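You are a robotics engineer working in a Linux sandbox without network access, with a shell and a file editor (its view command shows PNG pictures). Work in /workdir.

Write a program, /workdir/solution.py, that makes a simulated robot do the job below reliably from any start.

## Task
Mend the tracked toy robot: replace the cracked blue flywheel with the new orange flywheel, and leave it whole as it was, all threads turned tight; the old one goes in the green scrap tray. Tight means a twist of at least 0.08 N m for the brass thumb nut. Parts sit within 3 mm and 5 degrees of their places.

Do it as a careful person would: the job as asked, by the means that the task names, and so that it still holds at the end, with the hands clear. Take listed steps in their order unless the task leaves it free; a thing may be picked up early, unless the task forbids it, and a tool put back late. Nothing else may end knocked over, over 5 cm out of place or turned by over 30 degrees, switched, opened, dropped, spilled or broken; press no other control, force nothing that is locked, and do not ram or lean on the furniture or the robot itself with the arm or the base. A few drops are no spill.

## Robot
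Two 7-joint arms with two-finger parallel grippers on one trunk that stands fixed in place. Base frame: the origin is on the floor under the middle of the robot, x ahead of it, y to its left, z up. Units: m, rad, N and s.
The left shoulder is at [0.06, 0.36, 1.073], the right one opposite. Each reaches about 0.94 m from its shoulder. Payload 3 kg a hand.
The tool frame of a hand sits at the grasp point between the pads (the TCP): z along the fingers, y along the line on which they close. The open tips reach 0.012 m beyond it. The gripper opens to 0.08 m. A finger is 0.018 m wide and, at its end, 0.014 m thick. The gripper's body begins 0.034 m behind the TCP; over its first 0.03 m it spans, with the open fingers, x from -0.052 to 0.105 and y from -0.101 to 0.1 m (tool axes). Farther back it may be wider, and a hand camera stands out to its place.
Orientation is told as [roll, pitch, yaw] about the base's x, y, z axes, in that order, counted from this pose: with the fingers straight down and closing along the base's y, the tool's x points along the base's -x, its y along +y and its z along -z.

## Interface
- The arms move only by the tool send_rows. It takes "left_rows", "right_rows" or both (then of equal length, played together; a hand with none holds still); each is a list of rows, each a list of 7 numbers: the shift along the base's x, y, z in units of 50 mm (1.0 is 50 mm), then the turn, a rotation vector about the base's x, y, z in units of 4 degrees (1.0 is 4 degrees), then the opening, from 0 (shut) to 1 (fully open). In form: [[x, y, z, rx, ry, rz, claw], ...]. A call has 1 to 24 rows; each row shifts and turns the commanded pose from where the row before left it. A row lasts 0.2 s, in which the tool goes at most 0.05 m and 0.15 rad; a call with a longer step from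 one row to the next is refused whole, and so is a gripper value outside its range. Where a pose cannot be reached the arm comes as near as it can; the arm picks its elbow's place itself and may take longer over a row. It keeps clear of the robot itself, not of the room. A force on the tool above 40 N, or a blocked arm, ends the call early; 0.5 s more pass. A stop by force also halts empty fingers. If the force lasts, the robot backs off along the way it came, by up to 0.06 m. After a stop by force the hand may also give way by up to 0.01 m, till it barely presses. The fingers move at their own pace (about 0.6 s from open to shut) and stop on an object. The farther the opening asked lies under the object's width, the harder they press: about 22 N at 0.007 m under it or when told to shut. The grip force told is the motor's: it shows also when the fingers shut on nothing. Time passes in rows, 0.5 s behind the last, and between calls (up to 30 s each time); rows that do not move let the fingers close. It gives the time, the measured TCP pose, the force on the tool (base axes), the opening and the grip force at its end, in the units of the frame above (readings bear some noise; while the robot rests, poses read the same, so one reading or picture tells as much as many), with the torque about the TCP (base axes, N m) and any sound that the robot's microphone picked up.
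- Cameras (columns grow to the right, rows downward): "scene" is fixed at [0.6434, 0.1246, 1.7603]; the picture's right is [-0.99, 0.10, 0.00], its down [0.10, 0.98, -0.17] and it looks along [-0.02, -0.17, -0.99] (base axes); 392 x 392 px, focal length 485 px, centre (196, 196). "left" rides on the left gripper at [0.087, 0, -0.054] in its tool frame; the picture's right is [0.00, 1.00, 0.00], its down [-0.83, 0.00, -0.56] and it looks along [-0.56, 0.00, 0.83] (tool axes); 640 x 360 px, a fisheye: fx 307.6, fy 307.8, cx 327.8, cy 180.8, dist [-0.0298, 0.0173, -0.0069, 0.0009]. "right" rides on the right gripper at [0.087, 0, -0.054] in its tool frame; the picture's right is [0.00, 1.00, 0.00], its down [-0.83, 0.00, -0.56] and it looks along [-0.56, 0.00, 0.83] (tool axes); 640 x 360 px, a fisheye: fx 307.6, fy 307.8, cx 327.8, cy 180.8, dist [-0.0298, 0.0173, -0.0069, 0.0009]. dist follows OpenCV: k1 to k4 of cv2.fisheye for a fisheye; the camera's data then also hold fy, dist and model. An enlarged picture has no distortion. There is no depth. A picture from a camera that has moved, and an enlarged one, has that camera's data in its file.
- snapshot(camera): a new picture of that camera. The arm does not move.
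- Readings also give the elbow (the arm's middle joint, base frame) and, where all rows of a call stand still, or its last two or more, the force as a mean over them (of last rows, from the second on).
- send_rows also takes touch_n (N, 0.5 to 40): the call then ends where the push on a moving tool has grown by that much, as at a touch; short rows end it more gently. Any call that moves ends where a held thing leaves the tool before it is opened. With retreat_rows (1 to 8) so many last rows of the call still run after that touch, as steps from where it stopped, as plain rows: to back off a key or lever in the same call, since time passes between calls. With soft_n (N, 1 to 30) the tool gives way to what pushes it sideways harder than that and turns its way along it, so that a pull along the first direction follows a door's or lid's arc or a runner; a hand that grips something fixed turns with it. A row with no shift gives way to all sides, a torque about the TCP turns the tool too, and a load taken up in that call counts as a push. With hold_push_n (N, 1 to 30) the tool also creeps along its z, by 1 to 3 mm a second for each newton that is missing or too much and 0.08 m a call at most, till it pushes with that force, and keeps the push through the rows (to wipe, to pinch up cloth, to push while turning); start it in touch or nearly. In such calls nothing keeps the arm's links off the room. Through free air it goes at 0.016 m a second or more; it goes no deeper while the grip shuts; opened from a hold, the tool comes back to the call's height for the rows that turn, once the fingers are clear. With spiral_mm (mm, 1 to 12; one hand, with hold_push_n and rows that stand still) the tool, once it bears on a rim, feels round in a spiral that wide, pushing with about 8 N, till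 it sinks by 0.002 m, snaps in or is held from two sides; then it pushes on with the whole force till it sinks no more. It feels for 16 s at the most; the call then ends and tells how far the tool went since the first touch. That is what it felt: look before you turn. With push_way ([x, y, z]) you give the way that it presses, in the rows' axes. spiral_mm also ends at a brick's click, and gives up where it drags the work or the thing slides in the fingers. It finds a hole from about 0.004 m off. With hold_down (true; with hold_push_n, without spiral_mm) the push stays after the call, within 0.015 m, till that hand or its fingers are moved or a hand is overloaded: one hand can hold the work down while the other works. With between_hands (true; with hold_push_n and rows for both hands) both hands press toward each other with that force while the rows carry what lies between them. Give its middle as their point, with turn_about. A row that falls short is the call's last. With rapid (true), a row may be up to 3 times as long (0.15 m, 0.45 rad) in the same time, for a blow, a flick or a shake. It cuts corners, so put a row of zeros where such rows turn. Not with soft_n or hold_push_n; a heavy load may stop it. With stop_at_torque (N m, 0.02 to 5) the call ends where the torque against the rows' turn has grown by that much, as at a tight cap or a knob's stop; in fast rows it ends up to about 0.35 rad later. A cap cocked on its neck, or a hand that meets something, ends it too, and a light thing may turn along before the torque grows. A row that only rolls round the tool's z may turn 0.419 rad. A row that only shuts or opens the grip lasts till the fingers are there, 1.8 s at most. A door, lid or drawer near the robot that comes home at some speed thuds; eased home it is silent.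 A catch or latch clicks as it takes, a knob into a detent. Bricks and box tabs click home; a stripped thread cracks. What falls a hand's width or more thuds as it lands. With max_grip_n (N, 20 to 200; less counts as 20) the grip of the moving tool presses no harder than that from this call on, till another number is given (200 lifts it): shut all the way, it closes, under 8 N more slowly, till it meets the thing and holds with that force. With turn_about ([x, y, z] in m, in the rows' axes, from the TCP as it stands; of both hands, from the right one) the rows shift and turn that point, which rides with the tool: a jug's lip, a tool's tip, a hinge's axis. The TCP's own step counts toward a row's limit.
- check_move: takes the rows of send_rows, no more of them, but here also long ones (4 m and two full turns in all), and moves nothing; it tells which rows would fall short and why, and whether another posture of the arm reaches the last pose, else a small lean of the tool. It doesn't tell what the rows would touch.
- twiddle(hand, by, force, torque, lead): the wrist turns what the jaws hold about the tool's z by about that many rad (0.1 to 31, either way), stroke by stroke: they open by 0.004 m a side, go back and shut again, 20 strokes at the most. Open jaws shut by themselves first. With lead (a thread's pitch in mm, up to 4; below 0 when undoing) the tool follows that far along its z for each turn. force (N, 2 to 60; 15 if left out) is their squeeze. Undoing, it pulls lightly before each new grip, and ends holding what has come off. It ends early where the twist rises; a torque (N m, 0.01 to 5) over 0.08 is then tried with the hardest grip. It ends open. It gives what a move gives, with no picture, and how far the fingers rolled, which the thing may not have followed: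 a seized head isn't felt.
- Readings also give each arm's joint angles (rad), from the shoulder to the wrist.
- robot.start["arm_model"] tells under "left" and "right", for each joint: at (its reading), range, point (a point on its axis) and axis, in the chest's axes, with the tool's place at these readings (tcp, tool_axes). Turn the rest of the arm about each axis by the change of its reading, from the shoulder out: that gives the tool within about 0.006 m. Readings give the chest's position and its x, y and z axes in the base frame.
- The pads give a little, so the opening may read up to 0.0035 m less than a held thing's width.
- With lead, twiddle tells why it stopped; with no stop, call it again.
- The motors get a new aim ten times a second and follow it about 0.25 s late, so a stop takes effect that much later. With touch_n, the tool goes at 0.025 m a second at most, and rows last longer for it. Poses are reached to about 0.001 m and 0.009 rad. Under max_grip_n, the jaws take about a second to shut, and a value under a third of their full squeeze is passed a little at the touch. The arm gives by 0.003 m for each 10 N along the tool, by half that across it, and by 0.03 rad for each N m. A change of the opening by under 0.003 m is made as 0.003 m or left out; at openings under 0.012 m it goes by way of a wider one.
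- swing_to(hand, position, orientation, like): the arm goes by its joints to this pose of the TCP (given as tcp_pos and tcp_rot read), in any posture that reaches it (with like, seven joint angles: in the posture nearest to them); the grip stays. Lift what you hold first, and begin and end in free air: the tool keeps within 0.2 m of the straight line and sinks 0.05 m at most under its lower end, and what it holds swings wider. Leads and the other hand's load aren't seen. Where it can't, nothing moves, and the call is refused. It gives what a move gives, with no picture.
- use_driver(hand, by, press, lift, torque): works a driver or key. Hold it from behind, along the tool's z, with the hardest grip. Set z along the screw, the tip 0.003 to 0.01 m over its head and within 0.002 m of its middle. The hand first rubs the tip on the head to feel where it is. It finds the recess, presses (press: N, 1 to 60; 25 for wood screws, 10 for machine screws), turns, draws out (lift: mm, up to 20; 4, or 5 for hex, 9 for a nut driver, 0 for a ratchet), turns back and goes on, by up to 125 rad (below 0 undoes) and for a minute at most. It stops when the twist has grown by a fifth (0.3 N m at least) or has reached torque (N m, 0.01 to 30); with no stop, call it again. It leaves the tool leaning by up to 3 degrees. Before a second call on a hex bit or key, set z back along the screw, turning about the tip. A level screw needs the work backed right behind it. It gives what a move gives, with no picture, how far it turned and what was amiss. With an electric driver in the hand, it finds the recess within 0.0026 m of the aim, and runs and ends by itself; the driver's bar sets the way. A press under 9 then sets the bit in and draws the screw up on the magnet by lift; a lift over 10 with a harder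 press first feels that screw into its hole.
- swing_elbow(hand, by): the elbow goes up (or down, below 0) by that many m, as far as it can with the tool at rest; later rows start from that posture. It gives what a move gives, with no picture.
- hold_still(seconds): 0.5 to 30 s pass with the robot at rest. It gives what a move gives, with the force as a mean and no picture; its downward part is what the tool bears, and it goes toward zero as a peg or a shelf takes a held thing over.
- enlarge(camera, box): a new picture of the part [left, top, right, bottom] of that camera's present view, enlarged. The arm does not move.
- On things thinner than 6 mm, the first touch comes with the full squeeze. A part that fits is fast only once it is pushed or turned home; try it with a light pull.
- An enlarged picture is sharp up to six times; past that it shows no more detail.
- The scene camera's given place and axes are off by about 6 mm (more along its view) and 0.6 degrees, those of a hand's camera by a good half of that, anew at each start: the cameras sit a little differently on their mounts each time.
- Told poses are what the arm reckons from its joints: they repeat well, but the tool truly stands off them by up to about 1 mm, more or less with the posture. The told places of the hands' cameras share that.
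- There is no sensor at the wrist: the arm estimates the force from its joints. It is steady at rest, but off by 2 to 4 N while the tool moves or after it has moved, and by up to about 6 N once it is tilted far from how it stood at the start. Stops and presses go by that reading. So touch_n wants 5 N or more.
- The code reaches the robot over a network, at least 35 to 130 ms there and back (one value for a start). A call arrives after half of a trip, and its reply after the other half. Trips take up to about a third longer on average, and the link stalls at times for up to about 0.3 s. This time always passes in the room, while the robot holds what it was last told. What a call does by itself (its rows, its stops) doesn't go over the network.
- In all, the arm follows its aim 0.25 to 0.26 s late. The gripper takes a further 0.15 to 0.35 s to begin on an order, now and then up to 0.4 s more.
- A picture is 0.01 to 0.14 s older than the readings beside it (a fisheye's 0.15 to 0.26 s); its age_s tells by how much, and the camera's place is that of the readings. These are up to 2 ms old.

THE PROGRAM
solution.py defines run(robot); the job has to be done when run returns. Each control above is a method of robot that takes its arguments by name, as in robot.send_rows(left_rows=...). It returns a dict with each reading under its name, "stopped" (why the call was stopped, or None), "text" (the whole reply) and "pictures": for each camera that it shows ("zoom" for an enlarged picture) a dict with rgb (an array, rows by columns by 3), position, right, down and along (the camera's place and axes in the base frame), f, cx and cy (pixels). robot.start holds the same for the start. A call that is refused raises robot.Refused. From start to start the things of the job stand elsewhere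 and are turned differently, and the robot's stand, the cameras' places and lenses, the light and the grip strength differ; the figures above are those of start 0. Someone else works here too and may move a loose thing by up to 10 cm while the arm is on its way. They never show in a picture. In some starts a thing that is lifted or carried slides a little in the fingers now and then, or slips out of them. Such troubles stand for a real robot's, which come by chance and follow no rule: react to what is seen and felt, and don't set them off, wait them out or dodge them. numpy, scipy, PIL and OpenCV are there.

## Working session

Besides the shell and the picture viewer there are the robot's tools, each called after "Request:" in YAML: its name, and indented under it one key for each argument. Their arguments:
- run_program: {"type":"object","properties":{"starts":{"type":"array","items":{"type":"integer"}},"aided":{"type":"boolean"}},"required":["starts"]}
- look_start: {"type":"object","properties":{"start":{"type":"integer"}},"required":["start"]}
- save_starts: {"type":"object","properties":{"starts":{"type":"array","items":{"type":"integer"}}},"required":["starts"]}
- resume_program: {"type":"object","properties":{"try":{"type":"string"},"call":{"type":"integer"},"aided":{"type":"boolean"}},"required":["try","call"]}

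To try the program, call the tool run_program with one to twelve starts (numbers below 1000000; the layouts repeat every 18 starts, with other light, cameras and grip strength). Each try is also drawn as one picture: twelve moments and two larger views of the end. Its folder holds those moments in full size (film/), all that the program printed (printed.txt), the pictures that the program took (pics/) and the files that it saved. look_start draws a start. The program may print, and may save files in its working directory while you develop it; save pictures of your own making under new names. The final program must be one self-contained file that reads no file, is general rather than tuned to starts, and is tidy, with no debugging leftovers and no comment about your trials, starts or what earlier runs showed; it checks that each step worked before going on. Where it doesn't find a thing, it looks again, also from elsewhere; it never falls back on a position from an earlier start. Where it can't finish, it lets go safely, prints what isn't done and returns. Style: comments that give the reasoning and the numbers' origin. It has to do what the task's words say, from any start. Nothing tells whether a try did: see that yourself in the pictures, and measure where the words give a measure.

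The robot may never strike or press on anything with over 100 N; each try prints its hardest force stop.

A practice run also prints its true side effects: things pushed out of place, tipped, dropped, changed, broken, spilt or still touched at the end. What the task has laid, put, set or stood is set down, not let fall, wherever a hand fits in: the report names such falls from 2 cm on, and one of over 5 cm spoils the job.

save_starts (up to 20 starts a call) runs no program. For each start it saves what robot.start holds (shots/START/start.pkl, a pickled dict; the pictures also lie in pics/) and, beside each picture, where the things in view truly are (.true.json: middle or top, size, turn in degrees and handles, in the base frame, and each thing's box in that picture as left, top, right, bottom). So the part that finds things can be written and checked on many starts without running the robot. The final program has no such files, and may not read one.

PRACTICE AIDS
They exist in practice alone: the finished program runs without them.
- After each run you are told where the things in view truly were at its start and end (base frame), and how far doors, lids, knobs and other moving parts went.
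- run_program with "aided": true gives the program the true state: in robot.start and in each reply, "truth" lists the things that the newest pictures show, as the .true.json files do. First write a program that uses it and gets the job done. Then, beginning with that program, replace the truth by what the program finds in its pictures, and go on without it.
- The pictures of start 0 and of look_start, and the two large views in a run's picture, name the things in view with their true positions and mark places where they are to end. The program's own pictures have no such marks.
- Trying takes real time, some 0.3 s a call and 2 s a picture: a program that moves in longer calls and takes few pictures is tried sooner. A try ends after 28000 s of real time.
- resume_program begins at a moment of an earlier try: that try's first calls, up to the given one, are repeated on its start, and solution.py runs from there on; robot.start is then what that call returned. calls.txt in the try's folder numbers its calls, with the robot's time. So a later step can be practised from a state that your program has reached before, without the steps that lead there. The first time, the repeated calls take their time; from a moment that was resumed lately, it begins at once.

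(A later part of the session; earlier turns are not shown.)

```bash
cd /workdir; ls -la . src dev; cat src/a_head.py; cat src/b_vision.py
```

```text
.:
total 52
drwxr-xr-x  8 agent agent  4096 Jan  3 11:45 .
drwxr-xr-x 22 root  root   4096 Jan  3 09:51 ..
drwxr-xr-x  2 agent agent  4096 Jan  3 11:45 dev
drwxr-xr-x  2 agent agent  4096 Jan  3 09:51 pics
drwxr-xr-x 33 agent agent  4096 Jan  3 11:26 runs
drwxr-xr-x 20 agent agent  4096 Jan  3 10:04 shots
-rw-r--r--  1 agent agent 17021 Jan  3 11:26 solution.py
drwxr-xr-x  2 agent agent  4096 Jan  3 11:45 src
drwxr-xr-x  3 agent agent  4096 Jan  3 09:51 start0

dev:
total 6860
drwxr-xr-x 2 agent agent    4096 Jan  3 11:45 .
drwxr-xr-x 8 agent agent    4096 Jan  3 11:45 ..
-rw-r--r-- 1 agent agent   16964 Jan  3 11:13 aided.py
-rw-r--r-- 1 agent agent     434 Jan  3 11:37 data.py
-rw-r--r-- 1 agent agent     611 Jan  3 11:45 e1.py
-rw-r--r-- 1 agent agent    1009 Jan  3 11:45 ev.py
-rw-r--r-- 1 agent agent    3454 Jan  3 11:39 fixes.pkl
-rw-r--r-- 1 agent agent    2362 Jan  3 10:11 lib0.py
-rw-r--r-- 1 agent agent    2257 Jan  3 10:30 lib1.py
-rw-r--r-- 1 agent agent     896 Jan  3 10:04 mont.py
-rw-r--r-- 1 agent agent     481 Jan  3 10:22 reach.py
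-rw-r--r-- 1 agent agent 2233753 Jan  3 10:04 scenes0.png
-rw-r--r-- 1 agent agent 2267838 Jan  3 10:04 scenes1.png
-rw-r--r-- 1 agent agent 1759277 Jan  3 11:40 t.png
-rw-r--r-- 1 agent agent    1570 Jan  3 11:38 t1.py
-rw-r--r-- 1 agent agent  631579 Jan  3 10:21 t2.png
-rw-r--r-- 1 agent agent    1858 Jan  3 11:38 t2.py
-rw-r--r-- 1 agent agent    1531 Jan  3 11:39 t3.py
-rw-r--r-- 1 agent agent    1041 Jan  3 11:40 t4.py
-rw-r--r-- 1 agent agent    2215 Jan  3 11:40 t5.py
-rw-r--r-- 1 agent agent    1704 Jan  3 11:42 t6.py
-rw-r--r-- 1 agent agent     604 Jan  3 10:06 tile.py
-rw-r--r-- 1 agent agent    8808 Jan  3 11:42 vis.py
-rw-r--r-- 1 agent agent     801 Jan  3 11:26 x.py
-rw-r--r-- 1 agent agent   16220 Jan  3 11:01 xbase.py

src:
total 32
drwxr-xr-x 2 agent agent  4096 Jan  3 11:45 .
drwxr-xr-x 8 agent agent  4096 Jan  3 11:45 ..
-rw-r--r-- 1 agent agent  3073 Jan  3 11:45 a_head.py
-rw-r--r-- 1 agent agent 19322 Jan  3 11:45 b_vision.py
"""Mend the tracked toy robot: swap its cracked flywheel for the new one.

The thumb nut is unscrewed and set aside, the old wheel goes into the scrap tray, the new wheel
goes on the stud, and the nut is screwed back on and tightened.

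Everything is located by laying an edge model of it over enlarged pictures: glare can wash the
colour out of a part, but not its outline. Every step starts from a fresh look and ends with a
check, so a part that was moved or has slipped is looked for again and the step is repeated.
"""
import cv2
import numpy as np
from scipy.optimize import least_squares
from scipy.spatial.transform import Rotation

MM = 0.001
TURN = 2 * np.pi
UP = np.array([0.0, 0.0, 1.0])

# Sizes of the things, measured in calibrated pictures of them. A part's frame lies in the middle
# of its top face (a wheel's x along its lugs), the toy's at the tip of its stud (x toward the
# nose), the tray's in the middle of its foot.
NAME = {"nut": "thumb nut", "old": "blue flywheel", "new": "orange flywheel",
        "toy": "toy robot", "tray": "scrap tray"}
RADIUS = {"nut": 12 * MM, "old": 24 * MM, "new": 24 * MM}
HEIGHT = {"nut": 14 * MM, "old": 10 * MM, "new": 10 * MM}
SPAN = {"nut": 12 * MM, "old": 29.5 * MM, "new": 29.5 * MM, "toy": 67 * MM, "tray": 68 * MM}
STUD_TIP = 67 * MM      # above the table
WHEEL_TOP = -11 * MM    # top of a seated wheel, from the stud's tip
NUT_TOP = 3 * MM        # top of the tight nut, from the stud's tip
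THREAD = 6 * MM         # the nut rises this far before it is free
LEAD = 1 * MM           # per turn
TRAY_FLOOR = 4 * MM
TRAY_RIM = 26 * MM


class Retry(Exception):
    """A step did not work out; the hands are safe and it can be begun again."""


def wrap(angle, period=TURN):
    return (angle + period / 2) % period - period / 2


def heading(angle):
    return np.stack([np.cos(angle), np.sin(angle), np.zeros_like(angle)], -1)


def rotation(vector):
    return Rotation.from_rotvec(vector).as_matrix()


def unit(vectors):
    return vectors / np.maximum(np.linalg.norm(vectors, axis=-1, keepdims=True), 1e-12)


def apart(a, b):
    """Horizontal distance."""
    return np.linalg.norm(np.asarray(a)[..., :2] - np.asarray(b)[..., :2], axis=-1)


class Pose:
    """A place and its axes (columns); `share` is how much of the model a picture bore out."""

    def __init__(self, at, axes=np.eye(3), share=0.0):
        self.at, self.axes, self.share = np.array(at, float), axes, share

    @property
    def yaw(self):
        return np.arctan2(self.axes[1, 0], self.axes[0, 0])

    @property
    def tilt(self):
        return np.arccos(np.clip(self.axes[2, 2], -1, 1))

    def points(self, local):
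        return self.at + np.asarray(local) @ self.axes.T

    def shifted(self, by):
        return Pose(self.at + by, self.axes)

    def carry(self, local):
        return Pose(self.points(local.at), self.axes @ local.axes)

    def relative(self, other):
        return Pose((other.at - self.at) @ self.axes, self.axes.T @ other.axes)


def upright(at, yaw=0.0):
    return Pose(at, rotation(yaw * UP))


# ---------------------------------------------------------------------------------------------
# Edge models. Each gives, for an eye in the thing's frame, the edges that can be seen from there
# as rows [point, tangent], in mm. Without `spun` they leave out what depends on the thing's yaw.

def ring(radius, z, count):
    angles = (np.arange(count) + 0.5) * TURN / count
    return np.hstack([radius * heading(angles) + z * UP, heading(angles + TURN / 4)])


def polyline(corners, count):
    corners = np.array(corners, float)
    sides = np.diff(corners, axis=0)
    along = (np.arange(count)[:, None] + 0.5) / count
    points = (corners[:-1, None] + along * sides[:, None]).reshape(-1, 3)
    return np.hstack([points, np.repeat(unit(sides), count, 0)])


def flanks(eye, radius, low, high, count):
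    """The two lines in which the eye sees the side of a cylinder end."""
    toward = np.arctan2(eye[1], eye[0])
    aside = np.arccos(min(1, radius / max(np.hypot(*eye[:2]), 1e-9)))
    return np.vstack([polyline([radius * heading(toward + side * aside) + z * UP for z in (low, high)], count)
                      for side in (1, -1)])


def unhidden(edges, eye, solids):
    """The edges that no cylinder (x of its axis, radius, low, high) hides from the eye."""
    points = edges[:, :3]
    rays = eye - points
    climb = np.where(abs(rays[:, 2]) < 1e-6, 1e-6, rays[:, 2])
    keep = np.ones(len(edges), bool)
    for x, radius, low, high in solids:
        enter, leave = np.sort([(low - points[:, 2]) / climb, (high - points[:, 2]) / climb], axis=0)
        enter = np.maximum(enter, 0)
        start = points[:, :2] - [x, 0]
        nearest = np.clip(-(start * rays[:, :2]).sum(1) / (rays[:, :2] ** 2).sum(1), enter, leave)
        keep &= (leave <= enter) | (np.linalg.norm(start + nearest[:, None] * rays[:, :2], axis=1) > radius)
    return edges[keep]


def wheel_edges(eye, spun, covers=()):
    rims = np.vstack([ring(23.97, 0, 96), ring(23.97, -10, 64)])
    edges, solids = [ring(3.3, 0, 24)], [(0, 23.7, -9.9, -0.1), *covers]
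    if spun:
        rims = rims[abs(rims[:, 1]) > 5.5]
        for end in (1, -1):
            edges += [polyline([(end * 24.2, y, 0), (end * 28.2, y, 0)], 5) for y in (-4.95, 4.95)]
            edges += [polyline([(end * 28.8, -4, z), (end * 28.8, 4, z)], 7) for z in (0, -10)]
            solids.append((end * 24, 4.6, -9.9, -0.1))
    return unhidden(np.vstack([rims, *edges]), eye, solids)


def nut_edges(eye, spun, covers=()):
    """A head with 24 teeth and a 0.6 mm chamfer, over a plain collar."""
    def rim(inset, z):
        if not spun:
            return ring(11.7 - inset, z, 48)
        k = np.arange(49)
        return polyline((np.where(k % 2, 11.42, 12) - inset)[:, None] * heading(k * TURN / 48) + z * UP, 2)

    def facing(edges, rise):
        normals = unit(edges[:, :3] * [1, 1, 0]) + rise * UP
        return edges[(normals * (eye - edges[:, :3])).sum(1) > 0]

    edges = [rim(0.6, 0) if eye[2] > 0 else facing(rim(0.6, 0), 1),
             rim(0, -8.4) if eye[2] < -8.4 else facing(rim(0, -8.4), 0),
             ring(3.28, 0, 32), ring(3.28, -14, 32), ring(6.5, -14, 32)]
    if spun:
        edges.append(facing(rim(0, -0.6), 1))
    if abs(unit(eye)[2]) < 0.5:
        edges += [flanks(eye, 11.9, -8, -1, 8), flanks(eye, 6.5, -14, -8.4, 6)]
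    return unhidden(np.vstack(edges), eye, [(0, 11.2, -8.3, -0.7), (0, 6.3, -13.9, -0.1), *covers])


def stud_edges(eye, spun, covers=()):
    """The stud, with the flat of its tip, and the two steps of the hub under it."""
    edges = np.vstack([ring(2, 0, 24), flanks(eye, 3, -20, -2, 30), ring(7.98, -21, 48),
                       flanks(eye, 7.98, -28, -22, 4), ring(11.9, -29.4, 32)])
    return unhidden(edges, eye, [(0, 2.9, -21, -1), (0, 7.8, -29.4, -21.1), *covers])


def toy_edges(eye, spun, covers=()):
    """The red parts, which tell the toy's heading: the nose wedge and the bricks at the rear."""
    ridge, lip = np.array([32, 0, -38.3]), np.array([62, 0, -63.1])
    side = np.array([0, 24, 0])
    wedge = [ridge - side, ridge + side]
    if (eye - ridge) @ np.cross(lip - ridge, side) > 0:
        wedge += [lip + side, lip - side, ridge - side]
    bricks = [(x, y, -29.5) for x, y in ((-47.8, -24), (-47.8, 24), (-31.9, 24), (-31.9, -24), (-47.8, -24))]
    return unhidden(np.vstack([polyline(wedge, 24), polyline(bricks, 18)]), eye, [(0, 12, -41, -29), *covers])


def tray_edges(eye, spun, covers=()):
    """The outline: on each side the rim or the foot, whichever the eye sees farther out."""
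    edges = []
    for k in range(4):
        out, side = heading(k * TURN / 4), heading((k + 1) * TURN / 4)
        half, z = min(((49.3, 24.5), (45.5, 1)), key=lambda e: (eye @ out - e[0]) / (eye[2] - e[1]))
        edges.append(polyline([half * out + z * UP + end * side for end in (-38, 38)], 40))
    return np.vstack(edges)


class Model:
    """An edge model, the period of its symmetry, and the cylinders that stand in front of it."""

    def __init__(self, edges, period, size, covers=()):
        self.edges, self.period, self.size, self.covers = edges, period, size, covers

    def covered(self, covers):
        return Model(self.edges, self.period, self.size, covers)

    def seen(self, pose, view, spun=True):
        edges = self.edges((view.eye - pose.at) @ pose.axes / MM, spun, self.covers)
        return pose.points(MM * edges[:, :3]), edges[:, 3:] @ pose.axes.T


WHEEL = Model(wheel_edges, TURN / 2, 24 * MM)
STUD = Model(stud_edges, 0, 12 * MM)
MODEL = {"old": WHEEL, "new": WHEEL, "nut": Model(nut_edges, TURN / 24, 12 * MM),
         "toy": Model(toy_edges, TURN, 50 * MM), "tray": Model(tray_edges, TURN / 4, 50 * MM)}


# ---------------------------------------------------------------------------------------------
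# Pictures

class View:
    """A picture and its camera. `fix` corrects the told camera: a shift and a turn in its own axes."""

    def __init__(self, picture, fix, blocked=None):
        self.picture, self.fix, self.rgb = picture, fix, picture["rgb"]
        told = np.array([picture["right"], picture["down"], picture["along"]], float)
        self.eye = np.array(picture["position"]) + fix[:3] @ told
        self.axes = rotation(fix[3:]).T @ told
        self.focal = np.array([picture["f"], picture.get("fy") or picture["f"]])
        self.centre = np.array([picture["cx"], picture["cy"]]) - 0.5    # to whole-numbered pixel middles
        self.dist = picture.get("dist")
        self.size = np.array(self.rgb.shape[1::-1])
        self.blocked = np.zeros(self.rgb.shape[:2], np.uint8) if blocked is None else blocked
        self.fields = {}

    def project(self, points):
        local = (points - self.eye) @ self.axes.T
        if self.dist is None:
            return local[..., :2] / np.maximum(local[..., 2:], 1e-4) * self.focal + self.centre
        angle = np.arctan2(np.linalg.norm(local[..., :2], axis=-1, keepdims=True), local[..., 2:])
        bent = angle * np.polyval([*self.dist[::-1], 1], np.minimum(angle, 1.3) ** 2)
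        return unit(local[..., :2]) * bent * self.focal + self.centre

    def pixels_per_metre(self, point):
        return self.focal[0] / np.linalg.norm(point - self.eye)

    def sample(self, image, pixels):
        index = np.clip(pixels + 0.5, 0, self.size - 1).astype(int)
        return image[index[..., 1], index[..., 0]]

    def shows(self, pixels):
        return ((pixels > 2) & (pixels < self.size - 3)).all(-1) & (self.sample(self.blocked, pixels) == 0)

    def block(self, corners):
        """Leave out what a convex body with these corners covers."""
        outline = np.clip(self.project(corners), -5000, 5000).astype(np.int32)
        cv2.fillConvexPoly(self.blocked, cv2.convexHull(outline), 1)

    def edge_normals(self, points, tangents):
        pixels = self.project(points)
        along = unit(self.project(points + 0.1 * MM * tangents) - pixels)
        return pixels, np.stack([-along[..., 1], along[..., 0]], -1)

    def tints(self):
        """Log red/green, log green/blue and log brightness, each counted from the picture's median.
        The table fills most of any picture, so this takes out the light and the colour cast."""
        logs = np.log(self.rgb.astype(np.float32) + 8)
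        tints = np.dstack([logs[..., 0] - logs[..., 1], logs[..., 1] - logs[..., 2], logs.mean(2)])
        return tints - np.median(tints[(self.rgb.max(2) > 35) & (self.blocked == 0)], axis=0)

    def green(self):
        """The same view with only the tray's colour left, so that only its outline makes edges."""
        red, green, blue = np.moveaxis(cv2.GaussianBlur(self.rgb, (0, 0), 1).astype(np.float32) + 8, 2, 0)
        mask = 200 * ((green > 1.12 * red) & (green > 1.1 * blue)).astype(np.uint8)
        return View({**self.picture, "rgb": np.dstack([mask] * 3)}, self.fix, self.blocked)

    def field(self, slack):
        slack = max(1, round(slack))
        if slack not in self.fields:
            self.fields[slack] = direction_field(self.rgb, slack)
        return self.fields[slack]


def direction_field(rgb, slack):
    """The edge direction at each pixel as (cos, sin) of twice its angle, spread over `slack` pixels.
    Contrast above the grain (about 5 grey levels) counts fully, so faint and strong edges weigh alike."""
    blur = max(0.8, 0.35 * slack)
    image = cv2.GaussianBlur(rgb.astype(np.float32), (0, 0), blur)
    gx, gy = (cv2.Sobel(image, -1, *order, scale=1 / 8) for order in ((1, 0), (0, 1)))
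    xx, yy, xy = (gx * gx).sum(2), (gy * gy).sum(2), (gx * gy).sum(2)
    field = np.dstack([xx - yy, 2 * xy]) / (xx + yy + (5 / blur) ** 2)[..., None]
    return cv2.GaussianBlur(field, (0, 0), 0.3 * slack)


def agreement(view, points, tangents, slack):
    """How well the picture's edges run along the model's (1 at best), within `slack` metres."""
    pixels, normals = view.edge_normals(points, tangents)
    field = view.sample(view.field(slack * view.pixels_per_metre(points.reshape(-1, 3).mean(0))), pixels)
    nx, ny = normals[..., 0], normals[..., 1]
    shown = view.shows(pixels)
    total = (shown * (field[..., 0] * (nx * nx - ny * ny) + field[..., 1] * 2 * nx * ny)).sum(-1)
    return total / np.maximum(shown.sum(-1), 0.7 * shown.shape[-1])


def best_shift(view, model, guess, reach, depth, step, spun=False):
    """Try every place within `reach` across the line of sight and `depth` along it."""
    sight = guess.at - view.eye
    across = unit(np.cross(sight, view.axes[1]))
    steps = np.arange(-round(reach / step), round(reach / step) + 1) * step
    # One step in depth changes the thing's apparent size by one step across.
    stride = np.linalg.norm(sight) * step / model.size
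    depths = np.arange(-round(depth / stride), round(depth / stride) + 1) * stride
    grid = np.array([(a, b, d) for a in steps for b in steps for d in depths if np.hypot(a, b) < reach + step])
    shifts = grid @ [across, unit(np.cross(sight, across)), unit(sight)]
    points, tangents = model.seen(guess, view, spun)
    scores = agreement(view, points[::2] + shifts[:, None], tangents[::2], step)
    return Pose(guess.at + shifts[scores.argmax()], guess.axes, scores.max())


def best_spin(view, model, guess, reach):
    """Try the turns about the thing's axis, in steps that move its rim by a fraction of its features."""
    step = min(model.period / 12, 1 * MM / model.size)
    angles = np.arange(-min(reach, model.period / 2), min(reach, model.period / 2), step)
    poses = [Pose(guess.at, guess.axes @ rotation(angle * UP)) for angle in angles]
    return max(poses, key=lambda pose: agreement(view, *model.seen(pose, view), step * model.size))


def nearest_edges(image, pixels, normals, reach):
    """Along each normal, the offset (to a fraction of a pixel) and the weight of the likeliest edge."""
    offsets = np.arange(-reach - 1, reach + 1.01, 0.5)
    lines = (pixels[:, None] + offsets[:, None] * normals[:, None]).astype(np.float32)
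    profile = cv2.remap(image, lines[..., 0], lines[..., 1], cv2.INTER_CUBIC, borderMode=cv2.BORDER_REPLICATE)
    slope = np.linalg.norm(profile[:, 2:] - profile[:, :-2], axis=2)
    before, here, after, offsets = slope[:, :-2], slope[:, 1:-1], slope[:, 2:], offsets[2:-2]
    peaks = (here >= before) & (here > after)
    best = np.arange(len(pixels)), (peaks * np.sqrt(here) * np.exp(-0.5 * (offsets / reach) ** 2)).argmax(1)
    before, here, after = before[best], here[best], after[best]
    fraction = np.clip((before - after) / np.minimum(before - 2 * here + after, -1e-6), -2, 2) / 4
    return offsets[best[1]] + fraction, peaks[best] * here ** 2 / (here ** 2 + 9)


def refine(view, model, guess, give, reaches, spun=True):
    """Pull the model onto the edges, looking for them within each of `reaches` (mm) in turn.
    `give` is how far the guess may be off: three shifts and three turns, in base axes."""
    image = cv2.GaussianBlur(view.rgb.astype(np.float32), (0, 0), 1)
    per_mm = view.pixels_per_metre(guess.at) * MM
    stiffness = np.array(give, float) ** -2
    change, pose = np.zeros(6), guess

    def changed(by):
        return Pose(guess.at + by[:3], rotation(by[3:]) @ guess.axes)

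    for reach in np.maximum(1.5, per_mm * np.array(reaches)):
        points, tangents = model.seen(pose, view, spun)
        pixels, normals = view.edge_normals(points, tangents)
        shown = view.shows(pixels)
        if shown.sum() < 20:
            return Pose(guess.at, guess.axes)
        pixels, normals, local = pixels[shown], normals[shown], (points[shown] - pose.at) @ pose.axes
        offsets, weights = nearest_edges(image, pixels, normals, reach)

        def misses(by):
            return ((view.project(changed(by).points(local)) - pixels) * normals).sum(1) - offsets

        for _ in range(4):
            miss = misses(change)
            slopes = np.array([misses(change + 1e-6 * axis) - miss for axis in np.eye(6)]) / 1e-6
            trust = weights / (1 + (miss / (0.3 * reach)) ** 2) ** 2 / (0.6 * reach) ** 2
            change = change - np.linalg.solve((slopes * trust) @ slopes.T + np.diag(stiffness),
                                              (slopes * trust) @ miss + stiffness * change)
        pose = changed(change)
    met = abs(misses(change)) < max(0.8, 0.008 * model.size / MM * per_mm)
    pose.share = (weights * met).sum() / max(len(met), 0.5 * len(points))
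    return pose


def fit(view, model, guess, reach, depth, spin=TURN, lean=0.05):
    """The pose of a round thing near the guess. Its tilt may differ from the guess's by about `lean`."""
    step = max(model.size / 24, reach / 22)
    pose = best_shift(view, model, guess, reach, depth, step)
    loose = [max(5 * MM, depth / 2)] * 3 + [lean, lean]
    pose = refine(view, model, pose, loose + [0.001], (1.4 * step / MM, 0.7 * step / MM), spun=False)
    if model.period:
        pose = best_spin(view, model, pose, spin)
    reaches = np.array([1, 0.6, 0.4, 0.3, 0.3]) * (0.8 if model.size > 20 * MM else 0.5)
    return refine(view, model, pose, loose + [0.2 if model.period else 0.001], reaches)


def fit_flat(view, model, guess, reach, spin):
    """The pose of the toy or the tray, which stand level at a known height."""
    step = max(1.5 * MM, reach / 8)
    turns = np.arange(-round(spin * model.size / step), round(spin * model.size / step) + 1) * step / model.size
    pose = max((best_shift(view, model, upright(guess.at, guess.yaw + turn), reach, 0, step, True)
                for turn in turns), key=lambda found: found.share)
    # Back along the line of sight to the known height.
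    pose.at = view.eye + (pose.at - view.eye) * (guess.at[2] - view.eye[2]) / (pose.at[2] - view.eye[2])
    give = [max(reach, 0.3 * MM)] * 2 + [0.5 * MM, 0.001, 0.001, 0.2]
    return refine(view, model, pose, give, (1.5 * step / MM, 2, 1.2, 1))


def colour_fits(view, kind, pose):
    """Whether a part has its colour. Side and bore are included: they keep it when the top glares."""
    body = np.vstack([ring(share * RADIUS[kind], -drop * HEIGHT[kind], 24)[:, :3]
                      for share, drop in ((0.08, 0), (0.7, 0), (0.9, 0), (0.97, 0.3), (0.97, 0.5))])
    pixels = view.project(pose.points(body))
    red, green, blue = view.sample(view.rgb, pixels[view.shows(pixels)]).astype(float).T + 8
    cool = (blue > 1.12 * red).sum()
    if kind == "old":
        return cool > 0.1 * len(body)
    return cool < 0.1 * len(body) and (red > 1.3 * blue).sum() > 0.1 * len(body)


def candidates(view, kind, level, count):
    """The likeliest places of a thing in a wide picture, from a plan of it drawn at that level."""
    cell = 1.5 * MM
    plan = np.stack(np.broadcast_arrays(np.arange(0.3, 1.2, cell), np.arange(-0.6, 0.7, cell)[:, None], level), -1)
    pixels = view.project(plan).astype(np.float32)
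    shown = cv2.erode(view.shows(pixels).astype(np.uint8), np.ones((3, 3))).astype(np.float32)

    def drawn(image):
        return cv2.remap(image, pixels[..., 0], pixels[..., 1], cv2.INTER_LINEAR, borderMode=cv2.BORDER_REPLICATE)

    def mean_over(image, mask):
        return cv2.filter2D(image * shown, -1, (mask / abs(mask).sum()).astype(np.float32))

    redness, warmth, light = np.moveaxis(drawn(view.tints()), 2, 0)
    side = np.arange(-round(1.2 * SPAN[kind] / cell), round(1.2 * SPAN[kind] / cell) + 1) * cell / MM
    x, y = np.meshgrid(side, side)
    if kind in RADIUS:
        # A round outline, with more of the part's colour inside it than round it. The orange top
        # can be as pale as the table, but is then brighter.
        colour = np.clip({"old": -(redness + warmth) / 0.6, "nut": warmth / 0.6,
                          "new": np.minimum(redness / 0.15 + 1, redness / 0.5 + light / 0.5)}[kind], 0, 1)
        away, angle = np.hypot(x, y) * MM / RADIUS[kind], 2 * np.arctan2(y, x)
        outline = np.exp(-0.5 * ((away - 1) * RADIUS[kind] / cell) ** 2)
        field = direction_field(drawn(view.rgb), 1)
        scores = (mean_over(field[..., 0], outline * np.cos(angle)) + mean_over(field[..., 1], outline * np.sin(angle))
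                  + mean_over(colour, (away > 0.5) & (away < 0.9)) - mean_over(colour, (away > 1.2) & (away < 1.45)))
        yaws = np.zeros_like(scores)
    else:
        colour = np.clip(redness / 0.5 - 0.6 if kind == "toy" else np.minimum(-redness / 0.2 - 1, warmth / 0.1), 0, 1)
        turns, sheets = np.arange(0, MODEL[kind].period, TURN / 36), []
        for turn in turns:
            u, v = x * np.cos(turn) + y * np.sin(turn), y * np.cos(turn) - x * np.sin(turn)
            if kind == "toy":
                patches = (abs(v) < 24) & ((abs(u - 47) < 15) | (abs(u + 40) < 8))
                rest = (abs(v) < 36) & (abs(u - 7) < 66) & ~patches & (np.hypot(u, v) > 34)
            else:
                edge = np.maximum(abs(u), abs(v))
                patches, rest = (edge > 35) & (edge < 49), (edge > 53) & (edge < 62)
            sheets.append(mean_over(colour, patches) - mean_over(colour, rest))
        scores, yaws = np.max(sheets, 0), turns[np.argmax(sheets, 0)]
    found = []
    for _ in range(count):
        best = np.unravel_index(scores.argmax(), scores.shape)
        if scores[best] < 0.25:
            break
        found.append(upright(plan[best], yaws[best]))
        scores[apart(plan, plan[best]) < SPAN[kind]] = 0
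    return found
```

```bash
cd /workdir; cat dev/aided.py
```

```text
import json
import numpy as np, cv2
from scipy.spatial.transform import Rotation
DOWN=np.diag([-1.,1.,-1.]); UP=np.array([0,0,1.])
NAMES={'nut':'brass thumb nut','blue':'cracked blue flywheel','orange':'orange flywheel','tray':'green scrap tray','toy':'tracked toy robot','cup':'trophy cup'}
def tool_axes(rpy): return Rotation.from_euler('xyz',rpy).as_matrix()@DOWN
def wrap(a,period=2*np.pi): return (a+period/2)%period-period/2
def heading(a): return np.array([np.cos(a),np.sin(a),0.])
class Again(Exception): pass
class Hand:
    def __init__(s,job,name):
        s.job=job; s.robot=job.robot; s.name=name; s.side=1 if name=='left' else -1
        s.shoulder=np.array([0.06,0.36*s.side,1.073])
        s.pos=s.get('tcp_pos'); s.rpy=s.get('tcp_rot'); s.gap=0.08; s.parked=False
        s.cam=job.robot.start['pictures'][name]
        s.calibrated=False
    def get(s,k): return np.array(s.job.r[s.name+'_'+k],float)
    def resync(s):
        s.pos=s.get('tcp_pos'); m=s.get('tcp_rot'); m[2]=s.rpy[2]+wrap(m[2]-s.rpy[2]); s.rpy=m
    def move(s,pos=None,rpy=None,step=0.04,astep=None,still=0,**k):
        pos=s.pos if pos is None else np.array(pos,float); rpy=s.rpy if rpy is None else np.array(rpy,float)
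        d=np.linalg.norm(pos-s.pos)
        if astep is None: astep=0.4 if d<1e-9 and np.allclose(rpy[:2],0) and np.allclose(s.rpy[:2],0) else 0.14
        n=int(max(1,np.ceil(d/step),np.ceil(np.abs(rpy-s.rpy).sum()/astep)))
        P=np.linspace(s.pos,pos,n+1); Q=np.linspace(s.rpy,rpy,n+1)
        P=np.vstack([P]+[P[-1:]]*still); Q=np.vstack([Q]+[Q[-1:]]*still); n+=still
        rows=[[*((P[i+1]-P[i])/0.05),*(np.degrees(Rotation.from_matrix(tool_axes(Q[i+1])@tool_axes(Q[i]).T).as_rotvec())/4),s.gap/0.08] for i in range(n)]
        for i in range(0,n,24):
            r=s.job.r=s.robot.send_rows(**{s.name+'_rows':np.array(rows[i:i+24]).tolist()},**k)
            s.job.note(s)
            j=min(n,i+24); mid=(Q[i]+Q[j])/2
            s.pos,s.rpy=P[j],Q[j]
            if r['stopped'] or np.linalg.norm(s.get('tcp_pos')-s.pos)>0.012:
                print('STOP',s.name,r['stopped'],s.pos,s.get('tcp_pos'),[l for l in r['text'].split('\n')[15:]])
                s.rpy=mid; s.resync(); return False
        if d>0.025 and s.pos[2]>0.89: s.pos=s.pos+0.4*(s.get('tcp_pos')-s.pos)
        return True
    def settle(s,p):
        s.move(p,step=0.01,still=1)
        for k in range(4):
            e=p-s.get('tcp_pos'); e[2]=0
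            if np.linalg.norm(e)<0.0004: break
            s.move(s.pos+e,still=1)
        return k,np.round(e,4)
    def grip(s,gap,**k):
        s.gap=gap; s.move(**k); return float(s.get('finger_gap'))
    def bearing(s,p): return np.arctan2(p[1]-s.shoulder[1],p[0]-s.shoulder[0])
    def yaws(s,p):
        b=s.bearing(p); return (b-3.45,b+1.75) if s.side>0 else (b-1.75,b+3.45)
    def spare(s,p,rpy):
        z=tool_axes(rpy)[:,2]; d=p-0.207*z-s.shoulder; a=d@z
        return 0.7194-np.hypot(a,np.linalg.norm(d-a*z)-0.088)
def hand_points(gap):
    f=[(x,s*(gap/2+y),z) for s in(1,-1) for x in(-.009,0,.009) for y,z in((0,.012),(.014,.012),(.014,-.005),(.024,-.022))]
    b=[(x,y,-.034) for x in(-.028,0,.028) for y in np.linspace(-.101,.101,15)]
    b+=[(-.052,y,-.045) for y in(-.05,-.025,0,.025,.05)]+[(x,y,-.036) for x in(.06,.08,.105) for y in(-.015,.015)]
    return np.array(f+b)
class Job:
    def __init__(s,robot):
        s.robot=robot; s.r=robot.start; s.known={}; s.log=open('log.jsonl','w'); s.npic=0
        s.hands=[Hand(s,'left'),Hand(s,'right')]; s.T=0.8; s.note(None)
    def note(s,h,r=None):
        r=r or s.r
        for t in r.get('truth',[]):
            for k,n in NAMES.items():
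                if t['name']==n and 'centre' in t:
                    old=s.known.get(k)
                    s.known[k]=t
        if h is not None:
            extra=[l for l in r['text'].split('\n') if not l.startswith(('left_','right_','chest','time_s','left joints','right joints'))]
            if extra: print(r['time_s'],'EXTRA',extra)
    def at(s,k): return np.array(s.known[k]['centre'])
    def yaw(s,k): return np.radians(s.known[k]['yaw'])
    def shot(s,h,tag,centre=None,half=0.04):
        if h=='scene':
            r=s.robot.snapshot(camera='scene'); p=r['pictures']['scene']
        elif centre is None:
            r=s.robot.snapshot(camera=h.name); p=r['pictures'][h.name]
        else:
            R=tool_axes(h.get('tcp_rot')); q=R.T@(centre-h.get('tcp_pos'))-[0.087,0,-0.054]
            v=np.array([[0,1,0],[-.827,0,-.562],[-.562,0,.827]])@q; c=h.cam
            th=np.arctan2(np.hypot(*v[:2]),v[2]); uv=c['f']*th*v[:2]/np.hypot(*v[:2])+[c['cx'],c['cy']]
            w=min(179,max(54,c['f']*half/np.linalg.norm(v))); uv=np.clip(uv,w,[640-w,360-w])
            r=s.robot.enlarge(camera=h.name,box=[int(uv[0]-w),int(uv[1]-w),int(uv[0]+w),int(uv[1]+w)]); p=r['pictures']['zoom']
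        s.note(None,r); s.npic+=1
        cv2.imwrite(f'p{s.npic:03d}.png',p['rgb'][...,::-1])
        e={'n':s.npic,'tag':tag,'cam':{k:(v.tolist() if hasattr(v,'tolist') else v) for k,v in p.items() if k!='rgb'},'truth':s.known}
        if h!='scene': e.update(hand=h.name,tcp=h.get('tcp_pos').tolist(),rot=h.get('tcp_rot').tolist(),gap=float(h.get('finger_gap')))
        s.log.write(json.dumps(e)+'\n'); s.log.flush()
    def say(s,tag,h,*ks):
        print(f"{s.r['time_s']:.0f} {tag} {h.name} p={h.get('tcp_pos').tolist()} r={h.get('tcp_rot').tolist()} Fz={h.get('force')[2]} gap={h.get('finger_gap')} gf={h.get('grasp_force')} |",' | '.join(f"{k} {s.known[k]['centre']} {s.known[k]['yaw']} {s.known[k]['tilt']}" for k in ks))
    def stud(s):
        p=s.at('toy')*[1,1,0]-0.0045*heading(s.yaw('toy'))+[0,0,s.T+0.067]
        for k in('blue','orange'):
            if np.linalg.norm(s.at(k)-p+0.016*UP)<0.003: p[:2]=s.at(k)[:2]
        return p
    def obstacles(s,skip=()):
        o=[]; T=s.T; st=s.stud()
        o+=[(*(st+d*heading(s.yaw('toy')))[:2],0.04,T+0.038) for d in(-0.025,0,0.035)]
        if 'stud' not in skip: o.append((*st[:2],0.03,T+0.07))
        c,a=s.at('tray'),s.yaw('tray')
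        o+=[(*(c+0.0485*heading(a+k*np.pi/2)+u*heading(a+k*np.pi/2+np.pi/2))[:2],0.003,T+0.026) for k in range(4) for u in np.linspace(-.045,.045,16)]
        if 'cup' in s.known: o.append((*s.at('cup')[:2],0.05,T+0.105))
        for k,r,hh in(('nut',.013,.007),('blue',.03,.005),('orange',.03,.005)):
            if k not in skip and s.at(k)[2]<T+0.03: o.append((*s.at(k)[:2],r,s.at(k)[2]+hh))
        return np.array(o)
    def clearance(s,p,rpy,gap,obs):
        P=p+hand_points(gap)@tool_axes(rpy).T
        d=np.maximum(np.linalg.norm(P[:,None,:2]-obs[None,:,:2],axis=2)-obs[:,2],P[:,None,2]-obs[:,3]).min()
        return min(d,P[24:,2].min()-s.T+0.005)
    def park(s,h):
        if h.parked: return
        h.move([*h.pos[:2],max(h.pos[2],0.97)])
        h.move([0.40,0.42*h.side,1.10],[0,0,0]); h.parked=True
    def travel(s,h,p,rpy,z=0.90):
        for o in s.hands:
            if o is not h: s.park(o)
        h.parked=False
        if h.pos[2]<z: h.move([*h.pos[:2],z],step=0.02)
        if not h.move([*p[:2],max(p[2],z)],rpy): raise Again('travel')
        if p[2]<z: h.move(p,step=0.02)
    def grip_pose(s,kind,centre,yaw,pitch):
        rpy=np.array([0,pitch,yaw]); z=tool_axes(rpy)[:,2]
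        depth=(0.010 if kind=='nut' else 0.0095)-0.009*abs(np.tan(pitch))*(0 if kind=='nut' else 1)
        return centre-(depth if kind=='nut' else depth-0.0005)*z*1.0+(0 if kind=='nut' else 0.0)*UP,rpy
    def rate(s,h,kind,centre,yaw,pitch,gap,obs):
        lo,hi=h.yaws(centre)
        if not lo<=yaw<=hi: return -1e9
        p,rpy=s.grip_pose(kind,centre,yaw,pitch)
        sp=min(h.spare(p,rpy),h.spare(np.array([*p[:2],0.93]),rpy))
        if sp<0.004: return -1e9
        c=s.clearance(p,rpy,gap,obs)
        if c<0.002: return -1e9
        return min(c,0.025)*40+min(sp,0.04)*10-abs(pitch)*2-0.02*abs(yaw-(lo+hi)/2)
    def plan(s,kind,goals,goal_yaw=None,skip=()):
        c=s.at(kind); obs=s.obstacles((kind,)+(('stud',) if c[2]>s.T+0.04 else ())); obs2=s.obstacles((kind,)+skip); w=0.024 if kind=='nut' else 0.048
        best=(-1e8,); Y=np.radians(np.arange(-270,271,10.))
        for h in s.hands:
            for pitch in ((0,) if goal_yaw is not None or 'stud' in skip else (0,.2,.35,.5)):
                pick=np.array([s.rate(h,kind,c,y,pitch,w+0.014,obs) if kind=='nut' or abs(wrap(y-s.yaw(kind),np.pi))<0.75 else -1e9 for y in Y])
                if pick.max()<-1e8: continue
                for g,cost in goals:
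                    if goal_yaw is None:
                        pl=np.array([s.rate(h,kind,g,y,pitch,w+0.008,obs2) for y in Y])
                        S=pick[:,None]+pl[None]-0.05*np.abs(Y[:,None]-Y[None])-cost; i,j=np.unravel_index(S.argmax(),S.shape)
                        if S[i,j]>best[0]: best=(S[i,j],h,pitch,Y[i],Y[j],g)
                    else:
                        for i in np.nonzero(pick>-1e8)[0]:
                            for k in range(-3,4):
                                y=Y[i]+wrap(goal_yaw-s.yaw(kind),np.pi)+k*np.pi
                                v=pick[i]+s.rate(h,kind,g,y,pitch,w+0.008,obs2)-0.05*abs(y-Y[i])
                                if v>best[0]: best=(v,h,pitch,Y[i],y,g)
        return best if len(best)>1 else None
    def spots(s,kind,near):
        pts=np.array([s.at(k)[:2] for k in('toy','tray','orange')]); obs=s.obstacles((kind,)); out=[]
        r=0.013 if kind=='nut' else 0.03
        for x in np.arange(pts[:,0].min()-0.01,pts[:,0].max()+0.04,0.02):
            for y in np.arange(pts[:,1].min(),pts[:,1].max()+0.1,0.02):
                c=(np.linalg.norm(obs[:,:2]-[x,y],axis=1)-obs[:,2]).min()-r
                if np.linalg.norm(s.at('tray')[:2]-[x,y])<0.08 or c<0.03: continue
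                reach=max(np.linalg.norm(h.shoulder[:2]-[x,y]) for h in near)
                if reach>0.79: continue
                out.append((np.array([x,y,s.T+(0.007 if kind=='nut' else 0.005)]),3*np.linalg.norm(s.stud()[:2]-[x,y])-10*min(c,0.05)))
        return sorted(out,key=lambda a:a[1])[:6]
    def calibrate(s,h,kind):
        if h.calibrated: return
        h.calibrated=True; c=s.at(kind); lo,hi=h.yaws(c); b=h.bearing(c)
        for yaw,pitch,up in((lo+.3,0,.06),(lo+.3+1.5,0,.06),(lo+.3+3.1,0,.06),(lo+.3+4.6,0,.06),(b-h.side*np.pi,.5,.06),(b,-.45,.07),(b,0,.15)):
            rpy=np.array([0,pitch,yaw]); p=c-up*tool_axes(rpy)[:,2]; p[2]=max(p[2],0.9)
            while h.spare(p,rpy)<0.006: p=p-0.005*heading(b)
            s.travel(h,p,rpy); h.move(still=1); s.shot(h,'cal_'+kind,s.at(kind),0.045)
    def pick(s,h,kind,yaw,pitch):
        w=0.024 if kind=='nut' else 0.048
        s.calibrate(h,'blue' if kind=='nut' and s.at('nut')[2]>s.T+0.05 else kind)
        c=s.at(kind); p,rpy=s.grip_pose(kind,c,yaw,pitch)
        h.gap=w+0.014
        s.travel(h,p+0.045*UP,rpy); s.shot(h,'wide_'+kind); s.shot(h,'hover_'+kind,c,0.045 if kind!='nut' else 0.03)
        if np.linalg.norm(s.at(kind)-c)>0.004: s.say('MOVED',h,kind); raise Again('moved')
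        ok=h.move(p,step=0.005,touch_n=8); s.shot(h,'at_'+kind,c,0.04 if kind!='nut' else 0.022)
        if not ok or np.linalg.norm(s.at(kind)-c)>0.004: s.say('MOVED late',h,kind); h.move(h.pos+0.05*UP); raise Again('moved late')
        g=h.grip(0); s.say('gripped',h,kind,'toy')
        return p,rpy
    def check(s,h,kind,tag):
        s.shot(h,tag+'_'+kind,h.get('tcp_pos')+0.006*tool_axes(h.rpy)[:,2],0.04 if kind!='nut' else 0.022); s.say(tag,h,kind,'toy')
        if h.get('finger_gap')<0.015:
            s.robot.hold_still(seconds=2); s.shot(h,'lost_'+kind); s.park(h); s.shot('scene','lost_'+kind); s.say('LOST',h,kind,'toy'); raise Again('lost')
    def lay(s,kind,goals,tray=False):
        pl=s.plan(kind,goals); print('plan',kind,pl and (round(pl[0],2),pl[1].name,*np.round(pl[2:5],2),pl[5]))
        if pl is None: raise Again('no plan')
        _,h,pitch,y0,y1,g=pl
        s.pick(h,kind,y0,pitch); h.move(h.pos+0.03*UP,step=0.006); s.check(h,kind,'lifted')
        p,rpy=s.grip_pose(kind,g,y1,pitch)
        s.travel(h,np.array([*p[:2],0.90]),rpy); s.shot(h,'wide_lay_'+kind); s.check(h,kind,'carried')
        if tray:
            g2=np.array([*s.at('tray')[:2],g[2]])
            if np.linalg.norm(g2-g)>0.004: s.say('TRAY MOVED',h,'tray'); p,rpy=s.grip_pose(kind,g2,y1,pitch); s.travel(h,np.array([*p[:2],0.90]),rpy)
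        h.move(p+0.012*UP,step=0.015); h.move(p-0.003*UP,step=0.003,touch_n=8); s.say('laid',h,kind)
        h.move(h.pos+0.002*UP); h.grip((0.024 if kind=='nut' else 0.048)+0.008); h.move(h.pos+0.05*UP,step=0.015); s.shot(h,'after_'+kind,g,0.07); s.say('left',h,kind,'toy')
    def mount(s,kind):
        seat=s.stud()+[0,0,-0.016 if kind=='orange' else 0.002]
        pl=s.plan(kind,[(seat,0)],s.yaw('toy') if kind=='orange' else None,('stud',)); print('plan',kind,pl and (round(pl[0],2),pl[1].name,*np.round(pl[2:5],2),pl[5]))
        if pl is None:
            s.lay(kind,s.spots(kind,[max(s.hands,key=lambda h:h.spare(seat,[0,0,0]))])); raise Again('relayed')
        _,h,pitch,y0,y1,g=pl
        s.pick(h,kind,y0,pitch); h.move(h.pos+0.03*UP,step=0.006); s.check(h,kind,'lifted')
        p,rpy=s.grip_pose(kind,g,y1,pitch); half=0.005 if kind=='orange' else 0.007
        for k in range(6):
            st=s.stud(); s.travel(h,st+[0,0,0.058 if kind=='orange' else 0.034],rpy); s.shot(h,'stud_'+kind,st-0.012*UP,0.03); s.check(h,kind,'carried')
            if k==0: s.shot(h,'wide_stud_'+kind)
            st=s.stud(); off=s.at(kind)-h.get('tcp_pos')
            top=st+half*UP-off
            print('settle',h.settle(top+0.003*UP)); h.move(h.pos-0.007*UP,step=0.002); s.say('try',h,kind,'toy')
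            if h.get('tcp_pos')[2]<top[2]-0.002: break
            s.shot(h,'missed_'+kind,st-0.005*UP,0.04)
            for a in range(4):
                p=h.pos.copy(); h.move(p+0.0016*heading(a*np.pi/2),still=1); h.move(p)
                if h.get('tcp_pos')[2]<top[2]-0.002: break
            s.say(f'spiral {a}',h,kind,'toy')
            if h.get('tcp_pos')[2]<top[2]-0.002: break
            h.move(top+0.01*UP)
        else: raise SystemExit
        if kind=='orange':
            h.move([*h.pos[:2],top[2]-0.023],step=0.004,touch_n=8); s.say('seated',h,kind,'toy'); h.move(h.pos+0.002*UP)
        h.grip((0.024 if kind=='nut' else 0.048)+0.01); h.move(h.pos+0.045*UP,step=0.015); s.shot(h,'mounted_'+kind,st-0.012*UP,0.07); s.say('mounted',h,kind,'toy')
    def screw(s,way):
        st=s.stud(); h=max(s.hands,key=lambda h:h.spare(st,[0,0,0])); s.calibrate(h,'blue')
        lo,hi=h.yaws(st); mid=(lo+hi)/2; y0,y1=mid+way*0.75*np.pi,mid-way*0.75*np.pi
        h.gap=0.036
        c=s.at('nut'); s.travel(h,c+0.05*UP,[0,0,y0]); s.shot(h,'wide_screw'); s.shot(h,'hover_screw',c-0.008*UP,0.045)
        if np.linalg.norm(s.at('nut')-c)>0.004: s.say('MOVED',h,'nut'); raise Again('moved')
        xy=c[:2]; top=c[2]+0.007; tw=[]
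        def stroke(turn,press,look=False):
            nonlocal top
            h.move([*xy,top+0.0045],step=0.006); h.move(rpy=[0,0,y0])
            if look: s.shot(h,'stroke',np.array([*xy,top-0.015]),0.04)
            h.grip(0); h.move(h.pos-press*UP); h.move(rpy=[0,0,y0+turn]); m=h.get('moment')[2]
            h.grip(0.036); top+=turn/2/np.pi*0.001; t=float(abs(m-h.get('moment')[2])); tw.append((round(t,2),s.known['toy']['yaw'],int(wrap(s.known['nut']['yaw']-s.known['toy']['yaw'],360)))); return t
        if way<0:
            for k in range(4): stroke(0.3,0.006,k==0)
            for k in range(8): stroke(1.5*np.pi,0.0035,k%3==2)
        else:
            for k in range(7): stroke(-1.5*np.pi,0.0045,k%3==0)
            stroke(-2.2,0.0045)
            for k in range(14):
                if stroke(-0.3,0.006,k==0)>0.07: break
            for k in range(8): stroke(-0.12,0.006,k==7)
        print('strokes',tw); s.say('stroke',h,'nut','toy','blue' if way<0 else 'orange')
        h.move(h.pos+0.045*UP,step=0.015); s.shot(h,'done_screw',s.at('nut')-0.008*UP,0.07)
    def do(s):
        for h in s.hands: s.park(h)
        s.shot('scene','survey')
        for h in s.hands: s.shot(h,'survey')
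        steps=[lambda:s.screw(-1),
               lambda:s.lay('nut',s.spots('nut',[max(s.hands,key=lambda h:h.spare(s.stud(),[0,0,0]))])),
               lambda:s.lay('blue',[(np.array([*s.at('tray')[:2],s.T+0.009]),0)],True),
               lambda:s.mount('orange'),lambda:s.mount('nut'),lambda:s.screw(1)]
        for step in steps:
            for k in range(4):
                try: step(); break
                except Again as e: print('AGAIN',e)
            else: print('GIVE UP'); break
        for h in s.hands: s.park(h)
        s.shot('scene','end')
def run(robot):
    import io,contextlib
    with open('out.txt','w') as f, contextlib.redirect_stdout(f):
        try: Job(robot).do()
        except SystemExit: print('EXIT')
    print(''.join(l[:150]+'\n' for l in open('out.txt').read().split('\n') if any(w in l for w in('AGAIN','MOVED','LOST','GIVE','EXIT','spiral '))))
```

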